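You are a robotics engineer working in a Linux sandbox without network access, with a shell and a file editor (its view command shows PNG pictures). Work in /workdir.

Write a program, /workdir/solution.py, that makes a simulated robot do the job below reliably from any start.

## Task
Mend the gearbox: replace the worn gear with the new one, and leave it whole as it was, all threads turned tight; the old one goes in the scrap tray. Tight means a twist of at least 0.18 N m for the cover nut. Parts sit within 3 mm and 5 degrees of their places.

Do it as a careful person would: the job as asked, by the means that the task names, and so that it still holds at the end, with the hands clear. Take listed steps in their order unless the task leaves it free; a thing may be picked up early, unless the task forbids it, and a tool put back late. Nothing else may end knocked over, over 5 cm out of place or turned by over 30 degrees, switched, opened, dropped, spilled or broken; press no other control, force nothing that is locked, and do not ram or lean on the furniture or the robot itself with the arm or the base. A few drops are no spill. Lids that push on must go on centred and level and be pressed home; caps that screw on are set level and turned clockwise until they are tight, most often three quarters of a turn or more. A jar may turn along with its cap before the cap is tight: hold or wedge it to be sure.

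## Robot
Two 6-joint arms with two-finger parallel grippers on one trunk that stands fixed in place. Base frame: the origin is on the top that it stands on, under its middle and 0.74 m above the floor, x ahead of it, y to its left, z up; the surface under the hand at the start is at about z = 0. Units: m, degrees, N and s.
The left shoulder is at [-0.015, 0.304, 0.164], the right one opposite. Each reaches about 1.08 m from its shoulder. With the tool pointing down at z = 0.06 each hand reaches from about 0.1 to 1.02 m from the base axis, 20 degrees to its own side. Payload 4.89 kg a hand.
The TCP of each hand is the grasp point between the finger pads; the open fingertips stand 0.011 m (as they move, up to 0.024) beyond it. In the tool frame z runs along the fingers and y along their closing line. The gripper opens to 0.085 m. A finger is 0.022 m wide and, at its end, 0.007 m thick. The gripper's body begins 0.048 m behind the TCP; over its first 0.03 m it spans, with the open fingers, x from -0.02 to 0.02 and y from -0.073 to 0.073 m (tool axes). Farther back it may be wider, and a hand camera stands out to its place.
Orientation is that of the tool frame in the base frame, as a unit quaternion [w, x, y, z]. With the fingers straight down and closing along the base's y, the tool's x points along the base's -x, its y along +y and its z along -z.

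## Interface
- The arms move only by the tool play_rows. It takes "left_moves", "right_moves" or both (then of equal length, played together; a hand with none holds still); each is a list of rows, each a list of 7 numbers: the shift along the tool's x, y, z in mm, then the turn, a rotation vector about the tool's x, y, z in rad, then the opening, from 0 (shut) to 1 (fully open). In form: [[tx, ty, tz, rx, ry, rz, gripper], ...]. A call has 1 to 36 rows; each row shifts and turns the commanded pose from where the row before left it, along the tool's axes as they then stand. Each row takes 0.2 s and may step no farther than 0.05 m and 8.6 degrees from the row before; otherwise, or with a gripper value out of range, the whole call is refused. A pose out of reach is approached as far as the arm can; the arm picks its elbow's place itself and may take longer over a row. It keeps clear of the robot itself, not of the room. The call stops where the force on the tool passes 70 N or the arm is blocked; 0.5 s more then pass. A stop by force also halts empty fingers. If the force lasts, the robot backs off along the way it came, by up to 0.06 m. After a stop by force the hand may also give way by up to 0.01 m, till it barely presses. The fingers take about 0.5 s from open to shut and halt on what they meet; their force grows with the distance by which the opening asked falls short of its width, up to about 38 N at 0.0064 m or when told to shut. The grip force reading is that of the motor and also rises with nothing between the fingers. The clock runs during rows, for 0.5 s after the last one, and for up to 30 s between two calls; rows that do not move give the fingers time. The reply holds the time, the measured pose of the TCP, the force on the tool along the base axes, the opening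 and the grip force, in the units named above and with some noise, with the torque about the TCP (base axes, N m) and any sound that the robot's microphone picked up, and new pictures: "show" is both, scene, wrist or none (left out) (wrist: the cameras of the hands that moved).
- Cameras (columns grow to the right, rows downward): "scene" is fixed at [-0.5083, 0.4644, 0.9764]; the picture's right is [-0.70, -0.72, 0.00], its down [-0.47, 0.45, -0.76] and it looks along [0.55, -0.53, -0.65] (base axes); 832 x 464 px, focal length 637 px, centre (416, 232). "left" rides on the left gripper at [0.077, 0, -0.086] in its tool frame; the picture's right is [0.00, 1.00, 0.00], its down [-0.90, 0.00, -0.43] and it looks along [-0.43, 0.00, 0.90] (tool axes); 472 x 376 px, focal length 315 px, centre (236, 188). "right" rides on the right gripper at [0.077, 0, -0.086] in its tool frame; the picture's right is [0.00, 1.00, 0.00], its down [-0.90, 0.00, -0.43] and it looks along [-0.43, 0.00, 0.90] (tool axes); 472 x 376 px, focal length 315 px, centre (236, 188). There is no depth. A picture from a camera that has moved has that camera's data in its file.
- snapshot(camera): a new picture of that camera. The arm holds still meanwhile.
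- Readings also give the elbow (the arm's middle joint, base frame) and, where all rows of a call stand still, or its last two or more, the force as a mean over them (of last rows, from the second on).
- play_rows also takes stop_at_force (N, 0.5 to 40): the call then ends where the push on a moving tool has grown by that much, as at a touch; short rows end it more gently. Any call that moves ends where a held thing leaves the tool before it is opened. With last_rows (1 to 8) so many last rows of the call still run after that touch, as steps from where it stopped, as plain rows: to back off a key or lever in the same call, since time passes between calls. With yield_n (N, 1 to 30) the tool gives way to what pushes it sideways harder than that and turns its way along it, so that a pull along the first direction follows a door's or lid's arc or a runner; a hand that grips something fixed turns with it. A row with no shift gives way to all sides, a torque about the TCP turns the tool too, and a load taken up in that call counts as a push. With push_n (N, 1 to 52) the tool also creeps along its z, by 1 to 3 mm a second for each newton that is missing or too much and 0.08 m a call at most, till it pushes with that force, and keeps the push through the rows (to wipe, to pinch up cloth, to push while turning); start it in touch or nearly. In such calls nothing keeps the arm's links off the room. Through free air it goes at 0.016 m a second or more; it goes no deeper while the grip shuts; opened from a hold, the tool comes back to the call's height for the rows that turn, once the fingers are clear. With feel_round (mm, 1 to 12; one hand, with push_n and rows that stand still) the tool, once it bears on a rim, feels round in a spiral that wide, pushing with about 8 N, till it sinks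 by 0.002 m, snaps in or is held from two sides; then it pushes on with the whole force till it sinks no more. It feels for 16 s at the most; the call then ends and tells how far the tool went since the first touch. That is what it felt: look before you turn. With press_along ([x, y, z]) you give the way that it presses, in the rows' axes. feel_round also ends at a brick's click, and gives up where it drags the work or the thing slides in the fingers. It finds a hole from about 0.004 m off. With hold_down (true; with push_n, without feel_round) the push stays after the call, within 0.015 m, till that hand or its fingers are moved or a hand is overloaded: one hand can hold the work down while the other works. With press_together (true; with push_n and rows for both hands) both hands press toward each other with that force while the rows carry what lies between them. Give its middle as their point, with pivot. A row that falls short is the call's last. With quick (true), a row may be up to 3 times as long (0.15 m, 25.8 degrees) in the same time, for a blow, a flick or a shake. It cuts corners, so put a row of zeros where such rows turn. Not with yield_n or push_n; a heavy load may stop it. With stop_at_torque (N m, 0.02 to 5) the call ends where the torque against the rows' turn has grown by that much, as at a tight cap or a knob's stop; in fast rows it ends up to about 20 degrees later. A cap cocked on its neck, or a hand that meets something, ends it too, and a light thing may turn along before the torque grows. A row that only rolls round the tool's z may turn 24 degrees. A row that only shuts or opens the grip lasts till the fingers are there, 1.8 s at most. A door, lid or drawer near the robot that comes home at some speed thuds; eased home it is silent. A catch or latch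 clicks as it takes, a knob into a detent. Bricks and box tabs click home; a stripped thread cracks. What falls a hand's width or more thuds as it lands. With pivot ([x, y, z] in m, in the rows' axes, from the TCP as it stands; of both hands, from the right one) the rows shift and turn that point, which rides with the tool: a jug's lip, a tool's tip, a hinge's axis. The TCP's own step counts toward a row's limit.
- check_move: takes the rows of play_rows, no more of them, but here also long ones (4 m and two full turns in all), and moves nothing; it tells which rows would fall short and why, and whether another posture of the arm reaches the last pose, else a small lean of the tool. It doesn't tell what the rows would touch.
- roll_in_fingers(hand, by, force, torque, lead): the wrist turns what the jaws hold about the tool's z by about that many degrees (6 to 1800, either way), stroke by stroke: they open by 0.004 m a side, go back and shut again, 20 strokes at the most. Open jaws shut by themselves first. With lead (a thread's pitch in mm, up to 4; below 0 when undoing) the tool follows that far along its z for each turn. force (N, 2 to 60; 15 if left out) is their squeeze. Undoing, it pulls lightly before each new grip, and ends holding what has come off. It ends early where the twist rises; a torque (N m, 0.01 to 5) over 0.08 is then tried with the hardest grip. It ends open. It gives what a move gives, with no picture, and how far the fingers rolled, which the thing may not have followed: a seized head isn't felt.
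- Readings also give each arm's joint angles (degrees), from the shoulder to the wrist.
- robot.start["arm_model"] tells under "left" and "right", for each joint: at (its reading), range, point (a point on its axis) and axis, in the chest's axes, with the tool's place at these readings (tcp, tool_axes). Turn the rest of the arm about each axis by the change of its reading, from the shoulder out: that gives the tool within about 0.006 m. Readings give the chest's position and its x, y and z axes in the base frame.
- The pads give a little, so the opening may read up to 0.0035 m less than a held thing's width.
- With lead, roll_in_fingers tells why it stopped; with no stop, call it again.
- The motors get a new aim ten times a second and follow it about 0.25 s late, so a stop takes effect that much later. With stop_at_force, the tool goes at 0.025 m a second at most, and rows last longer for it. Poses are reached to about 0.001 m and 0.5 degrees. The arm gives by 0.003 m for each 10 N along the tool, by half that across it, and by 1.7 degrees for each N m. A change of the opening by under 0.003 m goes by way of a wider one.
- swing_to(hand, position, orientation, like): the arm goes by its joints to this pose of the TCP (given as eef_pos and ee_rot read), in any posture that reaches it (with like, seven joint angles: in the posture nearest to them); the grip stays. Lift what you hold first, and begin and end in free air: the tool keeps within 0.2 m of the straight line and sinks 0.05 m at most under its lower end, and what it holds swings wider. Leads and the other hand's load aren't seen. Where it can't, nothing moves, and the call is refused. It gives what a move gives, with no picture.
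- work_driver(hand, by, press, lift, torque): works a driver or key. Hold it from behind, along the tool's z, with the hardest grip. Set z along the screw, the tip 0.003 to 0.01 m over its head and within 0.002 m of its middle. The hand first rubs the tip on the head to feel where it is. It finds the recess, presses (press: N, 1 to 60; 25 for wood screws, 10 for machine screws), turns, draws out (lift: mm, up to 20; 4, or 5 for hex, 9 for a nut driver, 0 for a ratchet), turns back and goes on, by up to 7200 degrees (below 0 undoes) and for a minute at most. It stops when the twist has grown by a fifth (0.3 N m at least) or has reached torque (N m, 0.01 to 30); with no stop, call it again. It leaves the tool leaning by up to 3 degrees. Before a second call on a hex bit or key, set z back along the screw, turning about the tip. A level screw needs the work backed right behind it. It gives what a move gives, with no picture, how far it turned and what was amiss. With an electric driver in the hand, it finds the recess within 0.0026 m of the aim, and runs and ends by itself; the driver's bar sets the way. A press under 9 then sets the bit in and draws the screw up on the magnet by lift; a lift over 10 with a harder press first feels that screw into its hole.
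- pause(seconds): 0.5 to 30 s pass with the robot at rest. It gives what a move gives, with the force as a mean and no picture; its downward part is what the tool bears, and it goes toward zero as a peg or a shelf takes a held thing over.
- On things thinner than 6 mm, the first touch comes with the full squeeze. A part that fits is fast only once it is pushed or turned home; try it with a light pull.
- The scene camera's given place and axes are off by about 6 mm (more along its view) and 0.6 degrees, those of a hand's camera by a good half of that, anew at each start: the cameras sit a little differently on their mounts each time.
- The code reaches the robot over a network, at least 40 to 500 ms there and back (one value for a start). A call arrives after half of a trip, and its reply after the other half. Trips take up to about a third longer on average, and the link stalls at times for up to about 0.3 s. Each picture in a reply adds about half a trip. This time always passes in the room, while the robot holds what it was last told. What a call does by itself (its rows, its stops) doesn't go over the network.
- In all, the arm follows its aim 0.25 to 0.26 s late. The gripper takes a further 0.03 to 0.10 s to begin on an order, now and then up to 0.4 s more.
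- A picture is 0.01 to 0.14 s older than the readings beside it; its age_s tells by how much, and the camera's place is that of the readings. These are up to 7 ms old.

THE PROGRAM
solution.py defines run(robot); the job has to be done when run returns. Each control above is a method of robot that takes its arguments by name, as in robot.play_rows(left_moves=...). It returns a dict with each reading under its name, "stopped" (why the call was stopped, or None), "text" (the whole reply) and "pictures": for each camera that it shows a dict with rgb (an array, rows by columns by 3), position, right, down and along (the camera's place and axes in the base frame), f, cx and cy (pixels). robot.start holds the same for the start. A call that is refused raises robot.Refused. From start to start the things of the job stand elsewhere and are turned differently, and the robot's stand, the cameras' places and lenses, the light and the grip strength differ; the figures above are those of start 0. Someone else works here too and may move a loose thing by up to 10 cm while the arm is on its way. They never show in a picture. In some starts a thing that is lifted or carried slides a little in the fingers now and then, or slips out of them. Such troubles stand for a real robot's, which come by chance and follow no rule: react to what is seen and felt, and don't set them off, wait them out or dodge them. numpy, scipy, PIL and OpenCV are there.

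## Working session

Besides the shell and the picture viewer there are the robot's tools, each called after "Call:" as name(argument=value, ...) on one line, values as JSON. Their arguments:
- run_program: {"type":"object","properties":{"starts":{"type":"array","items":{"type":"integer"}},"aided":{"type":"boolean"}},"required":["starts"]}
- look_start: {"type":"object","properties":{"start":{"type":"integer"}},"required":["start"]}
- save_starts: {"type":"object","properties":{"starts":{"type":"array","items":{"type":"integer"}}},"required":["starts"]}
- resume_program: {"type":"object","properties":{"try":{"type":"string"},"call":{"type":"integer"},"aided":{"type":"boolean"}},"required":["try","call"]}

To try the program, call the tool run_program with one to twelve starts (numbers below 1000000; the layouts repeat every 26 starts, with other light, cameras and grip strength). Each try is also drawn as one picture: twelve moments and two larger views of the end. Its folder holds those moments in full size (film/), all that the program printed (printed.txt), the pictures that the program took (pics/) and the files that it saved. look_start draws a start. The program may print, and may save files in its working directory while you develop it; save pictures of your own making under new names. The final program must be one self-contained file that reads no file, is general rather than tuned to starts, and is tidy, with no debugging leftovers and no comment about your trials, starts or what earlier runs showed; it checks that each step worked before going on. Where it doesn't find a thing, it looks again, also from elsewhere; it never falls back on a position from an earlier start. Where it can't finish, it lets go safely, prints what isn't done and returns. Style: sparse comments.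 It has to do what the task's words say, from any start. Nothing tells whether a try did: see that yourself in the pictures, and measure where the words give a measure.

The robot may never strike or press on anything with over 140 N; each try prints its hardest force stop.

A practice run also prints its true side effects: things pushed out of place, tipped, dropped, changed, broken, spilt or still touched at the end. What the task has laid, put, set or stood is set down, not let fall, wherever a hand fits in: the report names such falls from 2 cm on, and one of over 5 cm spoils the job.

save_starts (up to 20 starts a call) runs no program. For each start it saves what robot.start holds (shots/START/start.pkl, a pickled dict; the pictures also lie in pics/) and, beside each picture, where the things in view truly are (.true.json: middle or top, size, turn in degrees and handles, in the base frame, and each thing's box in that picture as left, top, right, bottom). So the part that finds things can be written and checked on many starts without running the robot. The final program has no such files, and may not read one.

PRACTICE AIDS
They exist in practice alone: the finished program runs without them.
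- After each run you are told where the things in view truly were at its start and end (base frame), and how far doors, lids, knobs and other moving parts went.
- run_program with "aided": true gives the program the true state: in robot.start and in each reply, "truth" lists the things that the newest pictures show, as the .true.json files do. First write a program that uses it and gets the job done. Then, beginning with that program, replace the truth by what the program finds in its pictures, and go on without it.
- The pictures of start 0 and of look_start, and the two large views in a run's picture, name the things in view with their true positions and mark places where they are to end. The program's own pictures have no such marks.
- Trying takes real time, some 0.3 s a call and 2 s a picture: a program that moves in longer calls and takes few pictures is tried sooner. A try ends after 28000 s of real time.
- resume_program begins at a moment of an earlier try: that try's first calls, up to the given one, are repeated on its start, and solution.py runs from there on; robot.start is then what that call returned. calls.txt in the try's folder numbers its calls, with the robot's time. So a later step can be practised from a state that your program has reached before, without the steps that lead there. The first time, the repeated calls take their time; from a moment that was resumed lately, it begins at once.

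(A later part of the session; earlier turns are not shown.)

```bash
cd /workdir && cat src/p1_vision.py src/p2_things.py
```

```text
"""Mends the gearbox: the worn gear goes to the scrap tray, the new one on its shaft.

Lengths are in metres and angles in degrees. The tool always points down, so its pose is
(x, y, z, heading), the heading being the direction from the TCP to the hand's camera.
A thing's pose is that of its underside. The gearbox's frame is centred on the stud, with x
pointing away from the motor.
"""
import copy
from contextlib import suppress
from itertools import product

import cv2
import numpy as np
from scipy.ndimage import distance_transform_edt, grey_closing, map_coordinates, uniform_filter
from scipy.optimize import least_squares
from scipy.spatial.distance import cdist
from scipy.spatial.transform import Rotation

CAMERA_PLACE = np.array([0.077, 0.0, -0.086])
CAMERA_AXES = np.array([[0, 1, 0], [-0.9027, 0, -0.4303], [-0.4303, 0, 0.9027]]).T
SHUT, FULL_OPENING = 0.0, 0.085
TRAVEL_HEIGHT = 0.1
UP = np.array([0, 0, 1.0, 0])
ANY_HEADING = np.arange(0.0, 360, 15)

PLATE = (-0.116, 0.080, -0.038, 0.038)
COVER = (-0.069, 0.069, -0.028, 0.028)
TRAY = (-0.065, 0.065, -0.065, 0.065)
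PLATE_TOP, SHAFT_TOP, STUD_TOP, TRAY_FLOOR = 0.012, 0.041, 0.057, 0.004
THREAD_START, THREAD_PITCH = 0.053, 0.001
TIGHT = 0.26


class Trouble(Exception):
    """A step that did not work."""


def unit(angle):
    a = np.radians(angle)
    return np.stack([np.cos(a), np.sin(a), np.zeros_like(a)], -1)


def spin(angle):
    return np.column_stack([unit(angle), unit(angle + 90), [0, 0, 1]])


def wrap(angle, period=360):
    return (angle + period / 2) % period - period / 2


def ramp(value, low, high):
    return np.clip((value - low) / (high - low), 0, 1)


def apart(a, b):
    return np.hypot(a[0] - b[0], a[1] - b[1])


def placed(points, pose):
    return np.asarray(points) @ spin(pose[3]).T + pose[:3]


def poses(points, headings):
    points, headings = np.broadcast_arrays(np.atleast_2d(points), np.reshape(headings, (-1, 1)))
    return np.column_stack([points, headings[:, 0]])


def grid(xs, ys, z):
    return np.array([(x, y, z) for x in xs for y in ys], float)


def circle(radius, z=0.0, count=16):
    """Points on a circle, and their outward normals."""
    normals = unit(np.arange(count) * 360 / count)
    return radius * normals + [0, 0, z], normals


def rectangle(bounds, z=0.0, grow=0.0, step=0.003):
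    """Points on a rectangle's sides, and their outward normals."""
    x0, x1, y0, y1 = np.add(bounds, [-grow, grow, -grow, grow])
    xs, ys = (np.linspace(a, b, 2 * round((b - a) / step) + 1)[1::2] for a, b in ((x0, x1), (y0, y1)))
    sides = [grid([x1], ys, z), grid(xs, [y1], z), grid([x0], ys, z), grid(xs, [y0], z)]
    normals = [np.tile(unit(90 * i), (len(side), 1)) for i, side in enumerate(sides)]
    return np.vstack(sides), np.vstack(normals)


def frame(bounds, z, grow):
    return rectangle(bounds, z, grow, 0.018)[0]


def finger_reach(width):
    return np.interp(width, [0.026, 0.04, 0.056, 0.069, 0.085], [0.024, 0.023, 0.02, 0.0167, 0.011])


# ---------------------------------------------------------------- pictures

class Camera:
    """What is learned about a hand's camera: how it sits, and the table's colour in it."""

    def __init__(self):
        self.error = np.zeros(6)
        self.calibrated = False
        self.wood = None

    def learn_wood(self, views):
        logs = np.vstack([view.logs[view.clear][::7] for view in views])
        logs = logs[logs[:, 2] > np.percentile(logs[:, 2], 90) - 0.7]
        edges = np.arange(-0.1, 0.7, 0.01)
        density = cv2.GaussianBlur(np.histogram2d(*logs[:, :2].T, (edges, edges))[0], (0, 0), 2.5)
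        red, green = np.meshgrid(edges[1:], edges[1:], indexing='ij')
        density *= np.exp(-((red - 0.19) ** 2 + (green - 0.3) ** 2) / (2 * 0.09 ** 2))
        peak = np.array([red.flat[density.argmax()], green.flat[density.argmax()]])
        self.wood = np.median(logs[np.abs(logs[:, :2] - peak).max(1) < 0.06], 0)


class View:
    """A picture from a hand's camera, with the pixels that the fingers and their load leave clear."""

    def __init__(self, camera, picture, tool, width):
        self.camera, tcp, self.heading = camera, tool[:3], tool[3]
        self.rgb = picture['rgb'].astype(np.float32)
        self.focal = picture['f']
        self.centre = np.array([picture['cx'], picture['cy']]) - 0.5
        self.axes = np.column_stack([picture['right'], picture['down'], picture['along']])
        self.origin = tcp + self.axes @ CAMERA_AXES.T @ CAMERA_PLACE
        r, g, b = cv2.split(np.log(cv2.GaussianBlur(self.rgb, (0, 0), 0.8) + 4))
        self.logs = cv2.merge([r - g, g - b, g])
        self.clear = np.ones(g.shape, bool)
        jaw, tip = width / 2, finger_reach(width)
        for side in (-1, 1):
            sections = [grid([-x, x], side * np.array(ys), z) for x, ys, z in (
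                (0.014, (jaw - 0.005, jaw + 0.013), tip + 0.005), (0.014, (jaw - 0.005, jaw + 0.025), tip - 0.035),
                (0.018, (jaw / 2 - 0.005, 0.078), -0.05))]
            for pair in (sections[:2], sections[1:]):
                self.hide(tcp + np.vstack(pair) @ CAMERA_AXES @ self.axes.T)

    def hide(self, corners):
        corners = corners[(corners - self.origin) @ self.axes[:, 2] > 0.005]
        if len(corners) > 2:
            hull = cv2.convexHull(self.pixels(corners).astype(np.int32))
            self.clear = self.clear & (cv2.fillConvexPoly(np.ones(self.clear.shape, np.uint8), hull, 0) > 0)

    def pixels(self, points, error=None):
        error = self.camera.error if error is None else error
        local = ((points - self.origin) @ self.axes - error[3:]) @ Rotation.from_rotvec(error[:3]).as_matrix()
        return self.centre + self.focal * local[..., :2] / np.maximum(local[..., 2:], 1e-3)

    def sample(self, image, pixels):
        return map_coordinates(image, [pixels[..., 1], pixels[..., 0]], np.float32, order=1)

    def sees(self, pixels):
        return self.sample(self.clear.astype(np.float32), pixels) > 0.99

    def coolness(self):
        """How much bluer than the table each pixel is, allowing for shade being warmer."""
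        return ((self.camera.wood - self.logs) @ [1, 1, 0.28]).astype(np.float32)

    def colour(self, name):
        """How well each pixel fits a material, judged against the table's colour."""
        if name.startswith('not '):
            return 1 - self.colour(name[4:])
        rg, gb, light = cv2.split((self.logs - self.camera.wood).astype(np.float32))
        if name == 'yellow':
            return ramp(gb, 0.18, 0.34) * ramp(rg - 0.15 * gb, 0.22, 0.12)
        if name == 'red':
            return ramp(rg - 0.7 * np.maximum(gb, 0), 0.15, 0.3)
        if name == 'blue':
            return ramp(-rg - gb, 0.6, 0.85)
        if name == 'wood':
            return (ramp(np.abs(rg - 0.3 * gb), 0.11, 0.06) * ramp(gb, -0.17, -0.1) * ramp(gb, 0.28, 0.18)
                    * ramp(light, -1.1, -0.8))
        if name == 'grey':
            return ramp(-rg - gb, 0.12, 0.26) * ramp(-rg - gb, 0.85, 0.6) * ramp(light, -1.5, -1.1)
        cool = self.coolness()
        around = (cv2.medianBlur(np.clip(128 + 100 * light, 0, 255).astype(np.uint8), 91) - 128.0) / 100
        if name == 'white':
            return ramp(cool, 0.08, 0.15) * ramp(cool, 0.5, 0.38) * ramp(light - around, 0.0, 0.14)
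        return ramp(cool, -0.04, -0.12) * ramp(cool, -0.45, -0.35) * ramp(around - light, 0.05, 0.18)

    def tint(self, name):
        """An image that falls off where the material ends."""
        rg, gb, _ = self.camera.wood
        r, g, b = cv2.split(cv2.GaussianBlur(self.rgb, (0, 0), 0.6))
        if name == 'grey':
            return 60 * np.log(b + 8) - 90 * np.log(r + 8)
        return g - b * np.exp(gb) if name == 'yellow' else r * np.exp(-rg - 0.1) - g


def top_view(views, colour, xs, ys, z):
    """Mean of a colour over the views on a level grid (0 where unseen), and where it is seen."""
    points = np.stack([*np.meshgrid(xs, ys, indexing='ij'), np.full((len(xs), len(ys)), z)], -1)
    total, seen = 0, 0
    for view in views:
        pixels = view.pixels(points)
        visible = view.sees(pixels)
        total, seen = total + visible * view.sample(view.colour(colour), pixels), seen + visible
    return np.stack([total / np.maximum(seen, 1), seen > 0]).astype(np.float32)


def match(views, pattern, centre, span, yaws, step):
    """Best score and (x, y, yaw) of a pattern, a list of (colour, points), around a place."""
    pad = int(max(np.hypot(*points[:, :2].T).max() for _, points in pattern) / step) + 2
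    count = int(span / step)
    xs, ys = (c + step * np.arange(-count - pad, count + pad + 1) for c in centre[:2])
    maps = {key: top_view(views, key[0], xs, ys, key[1])
            for key in {(colour, z) for colour, points in pattern for z in points[:, 2]}}
    size, best = 2 * count + 1, (0.0, (0.0, 0.0, 0.0))
    for yaw in yaws:
        shares = []
        for colour, points in pattern:
            cells = np.round((points @ spin(yaw).T)[:, :2] / step).astype(int) + pad
            total, seen = sum(maps[colour, z][:, i:i + size, j:j + size] for (i, j), z in zip(cells, points[:, 2]))
            shares.append(total / np.maximum(seen, 0.5 * len(points)))
        score = cv2.GaussianBlur((np.min(shares, 0) + np.mean(shares, 0)) / 2, (3, 3), 0)
        i, j = np.unravel_index(score.argmax(), score.shape)
        if score[i, j] > best[0]:
            best = (score[i, j], (xs[i + pad], ys[j + pad], yaw))
    return best


def find_edges(view, outline, pose, reach):
    """Where an outline's far-side edges lie in a view, within so many pixels of where they are expected."""
    colour, points, normals = outline
    world, outward = placed(points, pose), normals @ spin(pose[3]).T
    pixels = view.pixels(world)
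    tangent = view.pixels(world + 1e-4 * np.cross([0, 0, 1], outward)) - pixels
    tangent /= np.linalg.norm(tangent, axis=1)[:, None]
    across = tangent[:, ::-1] * [-1, 1]
    offsets = np.arange(-reach - 4, reach + 4.1, 0.5)
    lines = pixels[:, None] + offsets[:, None] * across[:, None]
    usable = (((view.origin - world) * outward).sum(1) < 0) & view.sees(lines[:, 0]) & view.sees(lines[:, -1])
    band = np.stack([lines + k * tangent[:, None] for k in (-1.5, 0, 1.5)])
    material, tint = (view.sample(image, band).mean(0) for image in (view.colour(colour), view.tint(colour)))
    slope = tint[:, 7:-9] - tint[:, 9:-7]
    strength = slope * ramp(material[:, :-16], 0.1, 0.5) * ramp(material[:, 16:], 1.1, 0.5)
    rows, peak = np.arange(len(points)), np.clip(strength.argmax(1), 1, strength.shape[1] - 2)
    before, middle, after = (slope[rows, peak + k] for k in (-1, 0, 1))
    shift = np.clip((after - before) / np.maximum(2 * (2 * middle - before - after), 1e-6), -1, 1)
    edges = pixels + (offsets[peak + 8] + shift / 2)[:, None] * across
    found = usable & (strength[rows, peak] > 1.5)
    return points[found], normals[found], edges[found], across[found], usable.sum()


def fit_outline(views, outline, pose, free=(0, 1, 3), calibrate=False):
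    """Refines a pose on the outline's edges; also tells how well they bear it out, from 0 to 1."""
    pose, free, camera = np.array(pose, float), list(free), views[0].camera
    pose_scale, error_scale = np.array([0.01, 0.01, 0.01, 10.0])[free], np.repeat([0.007, 0.004], 3)

    def unpack(values):
        moved = pose.copy()
        moved[free] += values[1:1 + len(free)] * pose_scale
        return moved, values[1 + len(free):] * error_scale if calibrate else camera.error

    def misfit(values):
        moved, error = unpack(values)
        swell = 0.0002 * values[0]
        gaps = [((view.pixels(placed(points + swell * normals, moved), error) - edges) * across).sum(1)
                for view, (points, normals, edges, across, _) in zip(views, found)]
        return np.concatenate(gaps + [0.3 * values])

    for reach in (20, 12, 6, 4, 3) if calibrate else (10, 5, 3, 3):
        found = [find_edges(view, outline, pose, reach) for view in views]
        start = np.r_[np.zeros(1 + len(free)), camera.error / error_scale if calibrate else []]
        result = least_squares(misfit, start, loss='cauchy', f_scale=reach / 6)
        pose, camera.error = unpack(result.x)
    good = np.vstack([edges[1] for edges in found])[np.abs(result.fun[:-len(start)]) < 1]
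    support = (good[:, :2] ** 2).sum(0) / (0.4 * (outline[2][:, :2] ** 2).sum(0))
    return pose, min(len(good) / max(sum(edges[4] for edges in found), 1), *support)


def fit_teeth(view, centre, span):
    """Centre of a level 40-tooth gear whose top face is at the given height, and how plainly it shows."""
    ring = circle(0.0198, count=160)[0]
    wave = np.exp(0.5j * np.pi * np.arange(160))
    r, g, b = cv2.split(np.log(view.rgb + 8))
    for step in (0.0008, 0.0002, 0.00005):
        offsets = np.arange(-span, span + step / 2, step)
        centres = centre + grid(offsets, offsets, 0)
        pixels = view.pixels(centres[:, None] + ring)
        seen, strength = view.sees(pixels), 0
        for image in (g, r - b):
            rings = view.sample(image, pixels)
            rings = np.tanh((rings - (np.roll(rings, 2, 1) + np.roll(rings, -2, 1)) / 2) / 0.15) * seen
            strength = np.maximum(strength, np.abs(rings @ wave) / np.sqrt(80 * ((rings ** 2).sum(1) + 8)))
        centre, span = centres[strength.argmax()], step
    return centre, strength.max()
# ---------------------------------------------------------------- things

class Thing:
    """Something on the table: its bulk, how it looks, and where it was last seen."""
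    yaws = [0]
    look_ahead = 0.02
    kind = outline = None

    def __init__(self, name, bounds, height):
        self.name, self.bounds, self.height = name, bounds, height
        self.pose, self.score = None, 0.0

    def corners(self, pose, grow=0.0):
        xs, ys = np.add(self.bounds, [-grow, grow, -grow, grow]).reshape(2, 2)
        return placed(np.vstack([grid(xs, ys, -grow), grid(xs, ys, self.height + grow)]), pose)

    def distance(self, points):
        local = (points - self.pose[:3]) @ spin(self.pose[3])
        x0, x1, y0, y1 = self.bounds
        gap = np.maximum([x0, y0, -1] - local, local - [x1, y1, self.height])
        return np.linalg.norm(np.maximum(gap, 0), axis=-1) + np.minimum(gap.max(-1), 0)

    def spot(self, views, span=0.43, near=False, least=0.6):
        """Takes the best place for it in the views as its pose, if that scores well enough."""
        centre, step, yaws = (0.05, 0.0), 0.004, self.yaws
        if near:
            centre, step = self.pose, 0.002
            yaws = self.pose[3] + np.arange(-30, 31, 3) if len(yaws) > 1 else yaws
        score, (x, y, yaw) = match(views, self.pattern, centre, span, yaws, step)
        if score > least:
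            self.pose, self.score = np.array([x, y, 0.0, yaw]), score
        return score > least

    def measure(self, view):
        """Updates the pose from a close view; tells whether it is there."""
        for searching in (False, True):
            if searching and not self.spot([view], 0.05, near=True):
                break
            pose, fit = fit_outline([view], self.outline, self.pose, (0, 1, 3) if len(self.yaws) > 1 else (0, 1))
            if fit > 0.5:
                self.pose = pose
                return True
        return False

    def look_poses(self):
        """TCP poses from which to measure it, and how much each is to be avoided."""
        headings, farther = map(np.ravel, np.meshgrid(ANY_HEADING, [0, 0.03, 0.07]))
        behind = (CAMERA_PLACE[0] - self.look_ahead - farther)[:, None] * unit(headings)
        return poses(self.pose[:3] * [1, 1, 0] - behind + TRAVEL_HEIGHT * UP[:3], headings), farther / 0.007

    def poses_across(self, middle, half_width, height, sides=(-1, 1)):
        """Looks with the camera just inside a long edge, so that all four edges show against what is below."""
        choices = [0, -0.035, 0.035], sides, [0, -13, 13, -26, 26], [0, 0.04, 0.08]
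        along, side, turn, rise = map(np.ravel, np.meshgrid(*choices))
        cameras = np.column_stack([middle + along, side * (half_width - 0.01), height + rise])
        headings = self.pose[3] + 90 * side + turn
        tools = poses(placed(cameras, self.pose) - CAMERA_PLACE[0] * unit(headings), headings)
        return tools, np.abs(along) / 0.012 + np.abs(turn) / 10 + rise / 0.03


class Leaflet(Thing):
    """The leaning board. It faces the work, so its frame is set well in front of it, with x pointing at it."""
    yaws = np.arange(0, 360, 3)
    FRONT, SLOPE = 0.2, 0.717

    def __init__(self):
        super().__init__('leaflet', (self.FRONT, self.FRONT + 0.2, -0.215, 0.215), 0.27)
        paper = [self.face([0.008, 0.02], np.linspace(-0.2, 0.08, 11)), self.face([0.06], [0.115, 0.2]),
                 self.face([0.09], np.linspace(-0.2, -0.07, 4))]
        drawings = [self.face([0.018, 0.026], [0.13, 0.16, 0.19]), self.face([0.068], [-0.005, 0.04]),
                    self.face([0.048, 0.058], [-0.178, -0.165, -0.11])]
        self.pattern = [('wood', grid([self.FRONT - 0.007], np.linspace(-0.2, 0.2, 15), 0)),
                        ('wood', self.face([0.015, 0.03, 0.06], [-0.225, 0.225])),
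                        ('grey', np.vstack(paper)), ('yellow', np.vstack(drawings))]

    def face(self, heights, ys):
        return np.vstack([grid([self.FRONT + self.SLOPE * z], ys, z) for z in heights])

    def corners(self, pose, grow=0.0):
        return placed(self.face(np.linspace(0, self.height, 10), np.linspace(-0.215, 0.215, 9)), pose)

    def distance(self, points):
        x, _, z = np.moveaxis((points - self.pose[:3]) @ spin(self.pose[3]), -1, 0)
        return np.maximum(super().distance(points), (self.FRONT + self.SLOPE * z - x) / np.hypot(1, self.SLOPE))


class Tray(Thing):
    kind = 'red'
    yaws = np.arange(0, 90, 6)

    def __init__(self, name, colour):
        super().__init__(name, TRAY, 0.012)
        self.pattern = [(colour, frame(TRAY, 0.006, -0.006)), (colour, frame(TRAY, 0.006, -0.035)),
                        ('not ' + colour, frame(TRAY, 0.006, 0.008))]

    def measure(self, view):
        return self.spot([view], 0.1, near=True)

    def look_poses(self):
        return poses(self.pose[:3] + [0, 0, 0.14], ANY_HEADING), 0.0


class Box(Thing):
    """The gearbox: measured on its cover while that is on, else on its base plate."""
    kind = 'yellow'
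    yaws = np.arange(0, 360, 5)

    def __init__(self, cover):
        super().__init__('gearbox', PLATE, 0.061)
        self.cover = cover

    @property
    def pattern(self):
        motor_end = ('grey', grid([-0.108, -0.095, -0.082], [-0.03, -0.02, 0.02, 0.03], PLATE_TOP))
        if self.cover.seated:
            return [('yellow', frame(COVER, 0.047, -0.005)), ('not yellow', frame(COVER, 0.047, 0.008)), motor_end]
        return [('grey', frame(PLATE, PLATE_TOP, -0.005)), ('not grey', frame(PLATE, PLATE_TOP, 0.007)),
                ('yellow', grid(np.linspace(-0.055, 0.055, 8), [-0.023, 0.023], 0.016))]

    @property
    def outline(self):
        return ('yellow', *rectangle(COVER, 0.047)) if self.cover.seated else ('grey', *rectangle(PLATE, PLATE_TOP))

    def look_poses(self):
        return self.poses_across(0.01, COVER[3] if self.cover.seated else PLATE[3], 0.14)


class Part(Thing):
    """A part of the gearbox.

    seat: its place in the gearbox's frame; rest: how high its underside is when it first meets the
    stud or shaft; hold: the TCP's height over its underside; width: where the fingers take it.
    """

    def __init__(self, name, bounds, height, seat, rest, hold, width):
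        super().__init__(name, bounds, height)
        self.seat, self.rest, self.hold, self.width = np.array(seat), rest, hold, width
        self.opening = width + 0.014
        self.seated = True

    def seat_pose(self, box):
        return np.r_[placed(self.seat, box.pose), box.pose[3]]

    def headings(self, pose, seated):
        return ANY_HEADING


class Nut(Part):
    kind = 'red'
    look_ahead = 0.008

    def __init__(self):
        super().__init__('cover nut', (-0.013, 0.013) * 2, 0.014, (0, 0, 0.047), STUD_TOP, 0.027, 0.026)
        self.pattern = [('red', circle(0.009, 0.014)[0]), ('not red', circle(0.019, 0.014)[0])]
        self.outline = ('red', *circle(0.013, 0.014, 48))

    def in_seat(self, view, box):
        middle = self.seat_pose(box) + [0, 0, 0.003, 0]
        return view.sample(view.colour('red'), view.pixels(placed(self.pattern[0][1], middle))).mean() > 0.6


class Cover(Part):
    kind = 'yellow'
    yaws = np.arange(0, 180, 5)

    def __init__(self):
        super().__init__('cover', COVER, 0.015, (0, 0, 0.032), STUD_TOP - 0.011, 0.023, 0.056)
        self.pattern = [('yellow', frame(COVER, 0.015, -0.005)), ('not yellow', frame(COVER, 0.015, 0.008)),
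                        ('not grey', frame(COVER, 0.015, 0.02))]
        self.outline = ('yellow', *rectangle(COVER, 0.015))

    def spot(self, views, *args, **options):
        yaw = self.pose[3]
        found = super().spot(views, *args, **options)
        self.pose[3] = yaw + wrap(self.pose[3] - yaw, 180)
        return found

    def in_seat(self, view, box):
        expected = self.seat_pose(box)
        pose, fit = fit_outline([view], self.outline, expected)
        return fit > 0.6 and apart(pose, expected) < 0.003 and abs(pose[3] - expected[3]) < 3

    def headings(self, pose, seated):
        return pose[3] + np.array([0.0, 180.0])

    def look_poses(self):
        return self.poses_across(0, COVER[3], 0.108)


class Gear(Part):
    """Taken by its hub or pinion with the fingertips on the disc, so that it cannot tip in them."""
    kind = 'gear'
    DISC = 0.008
    COOLNESS = {'blue': (0.6, 3.0), 'white': (0.05, 0.55), 'brown': (-0.5, 0.0)}

    def __init__(self, name, colour, height, seat, rest, width):
        super().__init__(name, (-0.021, 0.021) * 2, height, seat, rest, self.DISC + 0.024, width)
        self.opening, self.coolness = 0.026, self.COOLNESS[colour]
        self.pattern = [(colour, np.vstack([circle(r, 0.01)[0] for r in (0.011, 0.015)])),
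                        ('not ' + colour, circle(0.028, 0.01)[0])]

    def headings(self, pose, seated):
        return pose[3] + np.add.outer([0, 180], [0, -15, 15, -30, 30]).ravel() if seated else ANY_HEADING

    def measure(self, view):
        for span in (0.015, 0.07):
            centre, strength = fit_teeth(view, np.r_[self.pose[:2], 0.01], span)
            face = np.median(view.sample(view.coolness(), view.pixels(centre + circle(0.014)[0])))
            if strength > 0.5 and self.coolness[0] < face < self.coolness[1]:
                self.pose = np.r_[centre[:2], 0, 0]
                return True
        return False

    def in_seat(self, view, box):
        expected = self.seat_pose(box)[:3] + [0, 0, self.DISC]
        centre, strength = fit_teeth(view, expected, 0.004)
        return strength > 0.6 and apart(centre, expected) < 0.002
```

```bash
cd /workdir && cat src/p3_hand.py
```

```text
# ---------------------------------------------------------------- arms

MAST = np.array([(-0.25 * z, 0, z) for z in np.arange(0, 1.1, 0.025)])
MAST_RADII = np.where(MAST[:, 2] < 0.02, 0.063, 0.046)


class Hand:
    """One arm: its readings, a model of its bulk, and its moves."""

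    def __init__(self, robot, name):
        self.robot, self.name = robot, name
        self.base = np.add(robot.start['chest position'], robot.start['arm_model'][name]['point'][0])
        self.side = np.sign(self.base[1])
        self.camera = Camera()
        self.other = self.leaflet = None
        self.load = self.load_offset = self.load_width = None
        self.read(robot.start)
        self.opening, self.lean = self.width, 0.0
        self.way_to_rest = np.array([(0.27, 0, 0.42, 180), (0.2, 0, 0.62, 180), (0.1, 0.14, 0.69, 180),
                                     (-0.01, 0.16, 0.705, 180)]) * [1, self.side, 1, 1]
        self.rest, self.resting = self.way_to_rest[-1], False
        # A wall may be close by: the arm keeps within its shoulder's width, or that at which it began.
        centres, radii, _ = self.body(self.pose[None], self.width)
        self.span = max(abs(self.base[1]) + 0.088, (self.side * centres[0, :, 1] + radii).max())

    def read(self, reply):
        w, x, y, z = reply[self.name + '_ee_rot']
        self.axes = Rotation.from_quat([x, y, z, w]).as_matrix()
        heading = np.degrees(np.arctan2(self.axes[1, 0], self.axes[0, 0]))
        self.pose = self.unwound(poses(reply[self.name + '_eef_pos'], heading))[0]
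        self.width = reply[self.name + '_gripper_width']
        self.reply = reply

    # The arm's bulk

    def pan(self, tools):
        x, y = (tools[:, :2] - self.base[:2]).T
        return np.degrees(np.arctan2(-self.side * y, x) - np.arcsin(np.minimum(0.134 / np.hypot(x, y), 1)))

    def unwound(self, tools):
        """The poses with their headings on the turn that the last joint can give."""
        middle = 180 - self.side * self.pan(tools)
        return np.column_stack([tools[:, :3], middle + wrap(tools[:, 3] - middle)])

    def attitude(self, headings):
        """The tool's x, y and z axes; a lean tips its top away from the camera's side."""
        cos, sin, _ = unit(self.lean)
        return cos * unit(headings) + sin * UP[:3], unit(headings - 90), sin * unit(headings) - cos * UP[:3]

    def body(self, tools, opening, load=None):
        """Spheres (centres, radii) that cover the arm at each pose, and whether its joints allow the pose."""
        up, (ahead, aside, down) = UP[:3], self.attitude(tools[:, 3])
        top = tools[:, :3] - 0.242 * down
        pan = self.pan(top)
        out, offset = unit(-self.side * pan), unit(-self.side * (pan + 90))
        link = self.side * np.cross(offset, down)
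        wrist = top - 0.1 * link / np.linalg.norm(link, axis=1)[:, None]
        along, rise = ((wrist - self.base) * out).sum(1), wrist[:, 2] - self.base[2]
        span = np.hypot(along, rise)
        lean = np.arctan2(along, rise) - np.arccos(np.clip((0.425 ** 2 + span ** 2 - 0.392 ** 2) / (0.85 * span), -1, 1))
        elbow = self.base + 0.425 * (np.sin(lean)[:, None] * out + np.cos(lean)[:, None] * up)
        allowed = (span > 0.2) & (span < 0.805) & (along > 0.06) & (np.abs(tools[:, 3] - 180 + self.side * pan) < 168)

        base = np.broadcast_to(self.base, wrist.shape)
        shoulder, upper, fore = base + 0.138 * offset, elbow + 0.138 * offset, wrist - 0.127 * offset
        balls = [(base, 0.075), (base - 0.09 * up, 0.08), (shoulder, 0.075), (upper, 0.065),
                 (elbow + 0.027 * offset, 0.056), (fore, 0.06), (wrist, 0.047), ((fore + wrist) / 2, 0.045)]
        balls += [(shoulder + t * (upper - shoulder), 0.058) for t in np.linspace(0.15, 0.85, 6)]
        balls += [(elbow + t * (fore - elbow), 0.042) for t in np.linspace(0.15, 0.85, 6)]

        jaw, tip = opening / 2, 0.004 - finger_reach(opening)
        hand = [(0, 0, 0.07, 0.025), (0, 0, 0.115, 0.04), (0, 0, 0.165, 0.045), (0, 0, 0.245, 0.06),
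                (-0.04, 0, 0.11, 0.022), (0.068, 0, 0.1, 0.026)]
        for s in (-1, 1):
            hand += [(-0.007, s * (jaw + 0.004), tip, 0.0045), (0.007, s * (jaw + 0.004), tip, 0.0045),
                     (0, s * (jaw + 0.007), tip + 0.018, 0.012), (0, s * (jaw + 0.016), 0.035, 0.017),
                     (0, s * 0.048, 0.065, 0.024)]
        if load is not None:
            hand += [(x, y, 0.007 - load.hold, 0.007) for x, y, _ in frame(load.bounds, 0, -0.006)]
        balls += [(tools[:, :3] + x * ahead + y * aside - z * down, radius) for x, y, z, radius in hand]
        return np.stack([centre for centre, _ in balls], 1), np.array([radius for _, radius in balls]), allowed

    def clearance(self, tools, opening, load=None, things=()):
        """The least gap at each pose, with the other arm at rest; negative where the pose is ruled out."""
        centres, radii, allowed = self.body(tools, opening, load)
        centres, radii = centres[:, 2:], radii[2:]
        other, other_radii, _ = self.other.body(self.other.rest[None], FULL_OPENING)
        fixed, fixed_radii = np.vstack([other[0], MAST]), np.r_[other_radii + 0.015, MAST_RADII]
        gaps = [self.span - self.side * centres[..., 1], *(thing.distance(centres) for thing in things),
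                (cdist(centres.reshape(-1, 3), fixed) - fixed_radii).min(1).reshape(-1, len(radii))]
        room = (np.min(gaps, 0) - radii).min(1)
        if self.leaflet.pose is not None:
            # The leaflet's place is rough: only the fingers may come close, and a gap to it counts for less.
            gap = (self.leaflet.distance(centres) - radii - 0.01 * (radii > 0.02)).min(1)
            room = np.min([room, gap, gap / 4], 0)
        return np.where(allowed, room, -1.0)

    def room(self, tools, opening, load=None, things=()):
        """The least gap at each pose and on the way down to it."""
        above = np.maximum(tools, [-np.inf, -np.inf, TRAVEL_HEIGHT, -np.inf])
        return np.minimum(self.clearance(tools, opening, load, things), self.clearance(above, opening, load))

    def ranked(self, tools, opening, load=None, things=(), costs=0.0):
        tools = self.unwound(tools)
        return self.order(tools, self.room(tools, opening, load, things), costs)

    def order(self, tools, room, costs=0.0):
        """The free poses among these, the roomy ones that need little turning first."""
        costs = costs + np.abs(tools[:, 3] - self.pose[3]) / 180 + 2 * ramp(room, 0.015, 0.0)
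        return [tools[i] for i in np.argsort(costs, kind='stable') if room[i] > 0]

    def route(self, goal, opening):
        """Corners of a free way to the goal that passes over the low things, or None."""
        narrow = None
        for height in (TRAVEL_HEIGHT, 0.14, 0.2, 0.27, 0.35):
            first, last = (np.r_[p[:2], max(p[2], height), p[3]] for p in (self.pose, goal))
            middle = (first + last) / 2
            detours = [[]] + [[np.r_[x, y, middle[2:]]] for y in (middle[1], 0) for x in (0.15, 0.22, 0.3)]
            detours += [[np.r_[x, first[1:]], np.r_[x, last[1:]]] for x in (0.15, 0.22)]
            if self.load:
                # A load is turned over the table rather than over the gearbox.
                detours.insert(0, [np.r_[last[:3], first[3]] if goal[2] < 0.04 else np.r_[first[:3], last[3]]])
            for detour in detours:
                corners = np.array([self.pose, first, *detour, last, goal])
                path = np.vstack([np.linspace(a, b, 2 + int(np.abs((b - a) / [0.012, 0.012, 0.012, 8]).max()))
                                  for a, b in zip(corners, corners[1:])])
                room = self.clearance(path, opening, self.load)
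                free = np.argmax(room > 0)
                if room[free:].min() > 0 and room.min() > min(room[0], 0) - 0.003:
                    if room.min() > min(room[0], room[-1], 0.01) - 0.002:
                        return corners[1:]
                    narrow = corners[1:] if narrow is None else narrow
        return narrow

    # Moves

    def row(self, shift=(0, 0, 0), turn=(0, 0, 0)):
        return [*map(float, np.multiply(shift, 1000)), *map(float, turn), min(self.opening / FULL_OPENING, 1.0)]

    def rows(self, corners, step=0.045, turn=8.0):
        """Rows along straight lines through the corners, which also level the tool."""
        rows, pose, axes = [], self.pose, self.axes
        for corner in corners:
            count = int(np.ceil(max(np.linalg.norm(corner[:3] - pose[:3]) / step, abs(corner[3] - pose[3]) / turn)))
            for ahead in np.linspace(pose, corner, count + 1)[1:]:
                aim = np.column_stack(self.attitude(ahead[3]))
                swing = Rotation.from_matrix(axes.T @ aim).as_rotvec()
                swing *= min(1.0, np.radians(turn + 0.5) / max(np.linalg.norm(swing), 1e-9))
                rows.append(self.row(axes.T @ (ahead[:3] - pose[:3]), swing))
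                pose, axes = ahead, axes @ Rotation.from_rotvec(swing).as_matrix()
        return rows or [self.row()]

    def play(self, rows, **options):
        """Plays the rows and tells why they were stopped, if they were."""
        for i in range(0, len(rows), 36):
            last = i + 36 >= len(rows)
            self.read(self.robot.play_rows(**{self.name + '_moves': rows[i:i + 36]},
                                           **{k: v for k, v in options.items() if last or k != 'show'}))
            if self.load and self.lost():
                raise Trouble(f'the {self.load.name} slipped out of the fingers')
            if self.reply['stopped']:
                break
        return self.reply['stopped']

    def go(self, goals, opening=None, must=True, **options):
        """Goes to the first goal to which there is a free way, but no lower than the travel height; gives that goal."""
        if self.resting:
            self.play(self.rows(self.way_to_rest[-2::-1]))
            self.resting = False
        opening = self.opening if opening is None else opening
        for goal in goals[:8]:
            corners = self.route(goal, max(opening, self.width))
            if corners is None:
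                continue
            if 'fall short' in self.robot.check_move(**{self.name + '_moves': self.rows(corners, 1.0, 60)})['text']:
                continue
            corners[-1, 2] = max(goal[2], TRAVEL_HEIGHT)
            step = 0.03 if self.load else 0.045
            rise = self.rows(corners[:1], step) if corners[0, 2] > self.pose[2] else []
            self.opening = opening
            stop = self.play(rise + self.rows(corners, step)[len(rise):] + [self.row()], **options)
            if stop or np.linalg.norm(self.pose[:3] - corners[-1, :3]) > 0.015:
                raise Trouble(f'the {self.name} hand did not get there ({stop})')
            return goal
        if must:
            raise Trouble(f'the {self.name} hand has no free way')
        return None

    def retire(self):
        self.go(self.way_to_rest[:1], FULL_OPENING)
        stop = self.play(self.rows(self.way_to_rest[1:]))
        self.resting = True
        if stop:
            raise Trouble(f'the {self.name} arm did not get out of the way ({stop})')

    def tip(self, lean):
        """Changes the tool's lean, high over the table."""
        if lean != self.lean:
            self.go(self.way_to_rest[:1])
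            count = int(np.ceil(abs(lean - self.lean) / 8))
            self.lean, turn = lean, np.radians(lean - self.lean) / count
            self.play([self.row(turn=(0, turn, 0))] * count)

    def shift(self, goal, step=0.02, **options):
        return self.play(self.rows([np.array(goal, float)], step), **options)

    def lower(self, goal):
        if self.shift(goal, stop_at_force=6):
            raise Trouble(f'something is in the way of the {self.name} hand')

    def rise(self, height):
        """Goes straight up with a light pull at most; tells whether it got there."""
        return self.pose[2] > height - 0.003 or not self.shift(np.r_[self.pose[:2], height, self.pose[3]], stop_at_force=9)

    def align(self, goal, tolerance=0.0005):
        for _ in range(4):
            if apart(self.pose, goal) < tolerance and abs(self.pose[2] - goal[2]) < 0.0015:
                break
            self.shift(goal)

    def roll(self, angle, step=23.0, lead=0.0, **options):
        count = int(np.ceil(abs(angle) / step))
        if abs(angle) > 0.5:
            row = self.row((0, 0, -lead * angle / count / 360), (0, 0, -np.radians(angle / count)))
            return self.play([row] * count, **options)

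    def stroke(self, opening):
        """The lowest and highest heading to which the tool can roll where it is."""
        ends = []
        for way in (-5, 5):
            tools = poses(self.pose[:3], self.pose[3] + way * np.arange(72))
            free = np.r_[True, self.clearance(tools[1:], opening) > 0]
            ends.append(tools[max(np.argmin(free) - 2, 0), 3])
        return ends

    def grip(self, opening):
        self.opening = opening
        self.play([self.row()] * 2)

    def settle(self, lowest, force=4.0, **options):
        """Creeps down till the tool bears on something; tells whether it does above the lowest height."""
        while self.pose[2] > lowest:
            before = self.pose[2]
            self.play([self.row()] * int(np.clip((before - lowest) / 0.0014, 3, 14)), push_n=force, **options)
            if before - self.pose[2] < 0.0005 or self.force()[2] > 0.6 * force:
                return True
        return False

    def ease(self):
        """Takes the push off what the tool bears on."""
        if (push := self.force()[2]) > 1.5:
            self.play([self.row((0, 0, -0.0007 - 0.0003 * min(push, 15)))])

    def tug(self):
        """Pulls up lightly, and tells whether what the fingers hold is fast."""
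        level = self.pose[2]
        for _ in range(4):
            self.play([self.row((0, 0, -0.0018))] + [self.row()] * 3)
            if self.force()[2] < -1.5 or self.pose[2] > level + 0.0013:
                break
        return self.force()[2] < -1.5

    def take(self, part):
        along = (part.pose[:3] - self.pose[:3]) @ unit(self.pose[3])
        turn = 180 * np.round((part.pose[3] - self.pose[3]) / 180)
        self.load, self.load_offset, self.load_width = part, np.array([along, 0, -part.hold, turn]), self.width

    def lost(self):
        return self.width < 0.5 * self.load_width

    def tool_for(self, pose):
        """The TCP's pose, at its present heading, that has the load at this place."""
        return np.r_[pose[:3] - spin(self.pose[3]) @ self.load_offset[:3], self.pose[3]]

    def open_for(self, part):
        return max(part.opening, self.width + 0.01)

    def release(self):
        part, self.load = self.load, None
        part.pose = np.r_[placed(self.load_offset[:3], self.pose)[:2], 0, self.pose[3] + self.load_offset[3]]
        self.ease()
        self.grip(self.open_for(part))

    def force(self):
        return np.array(self.reply.get(self.name + '_mean force') or self.reply[self.name + '_force'])

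    def twist(self):
        """The torque against a clockwise turn."""
        return self.reply[self.name + '_ft_torque'][2]

    def view(self):
        return View(self.camera, self.reply['pictures'][self.name], self.pose, self.width)
```

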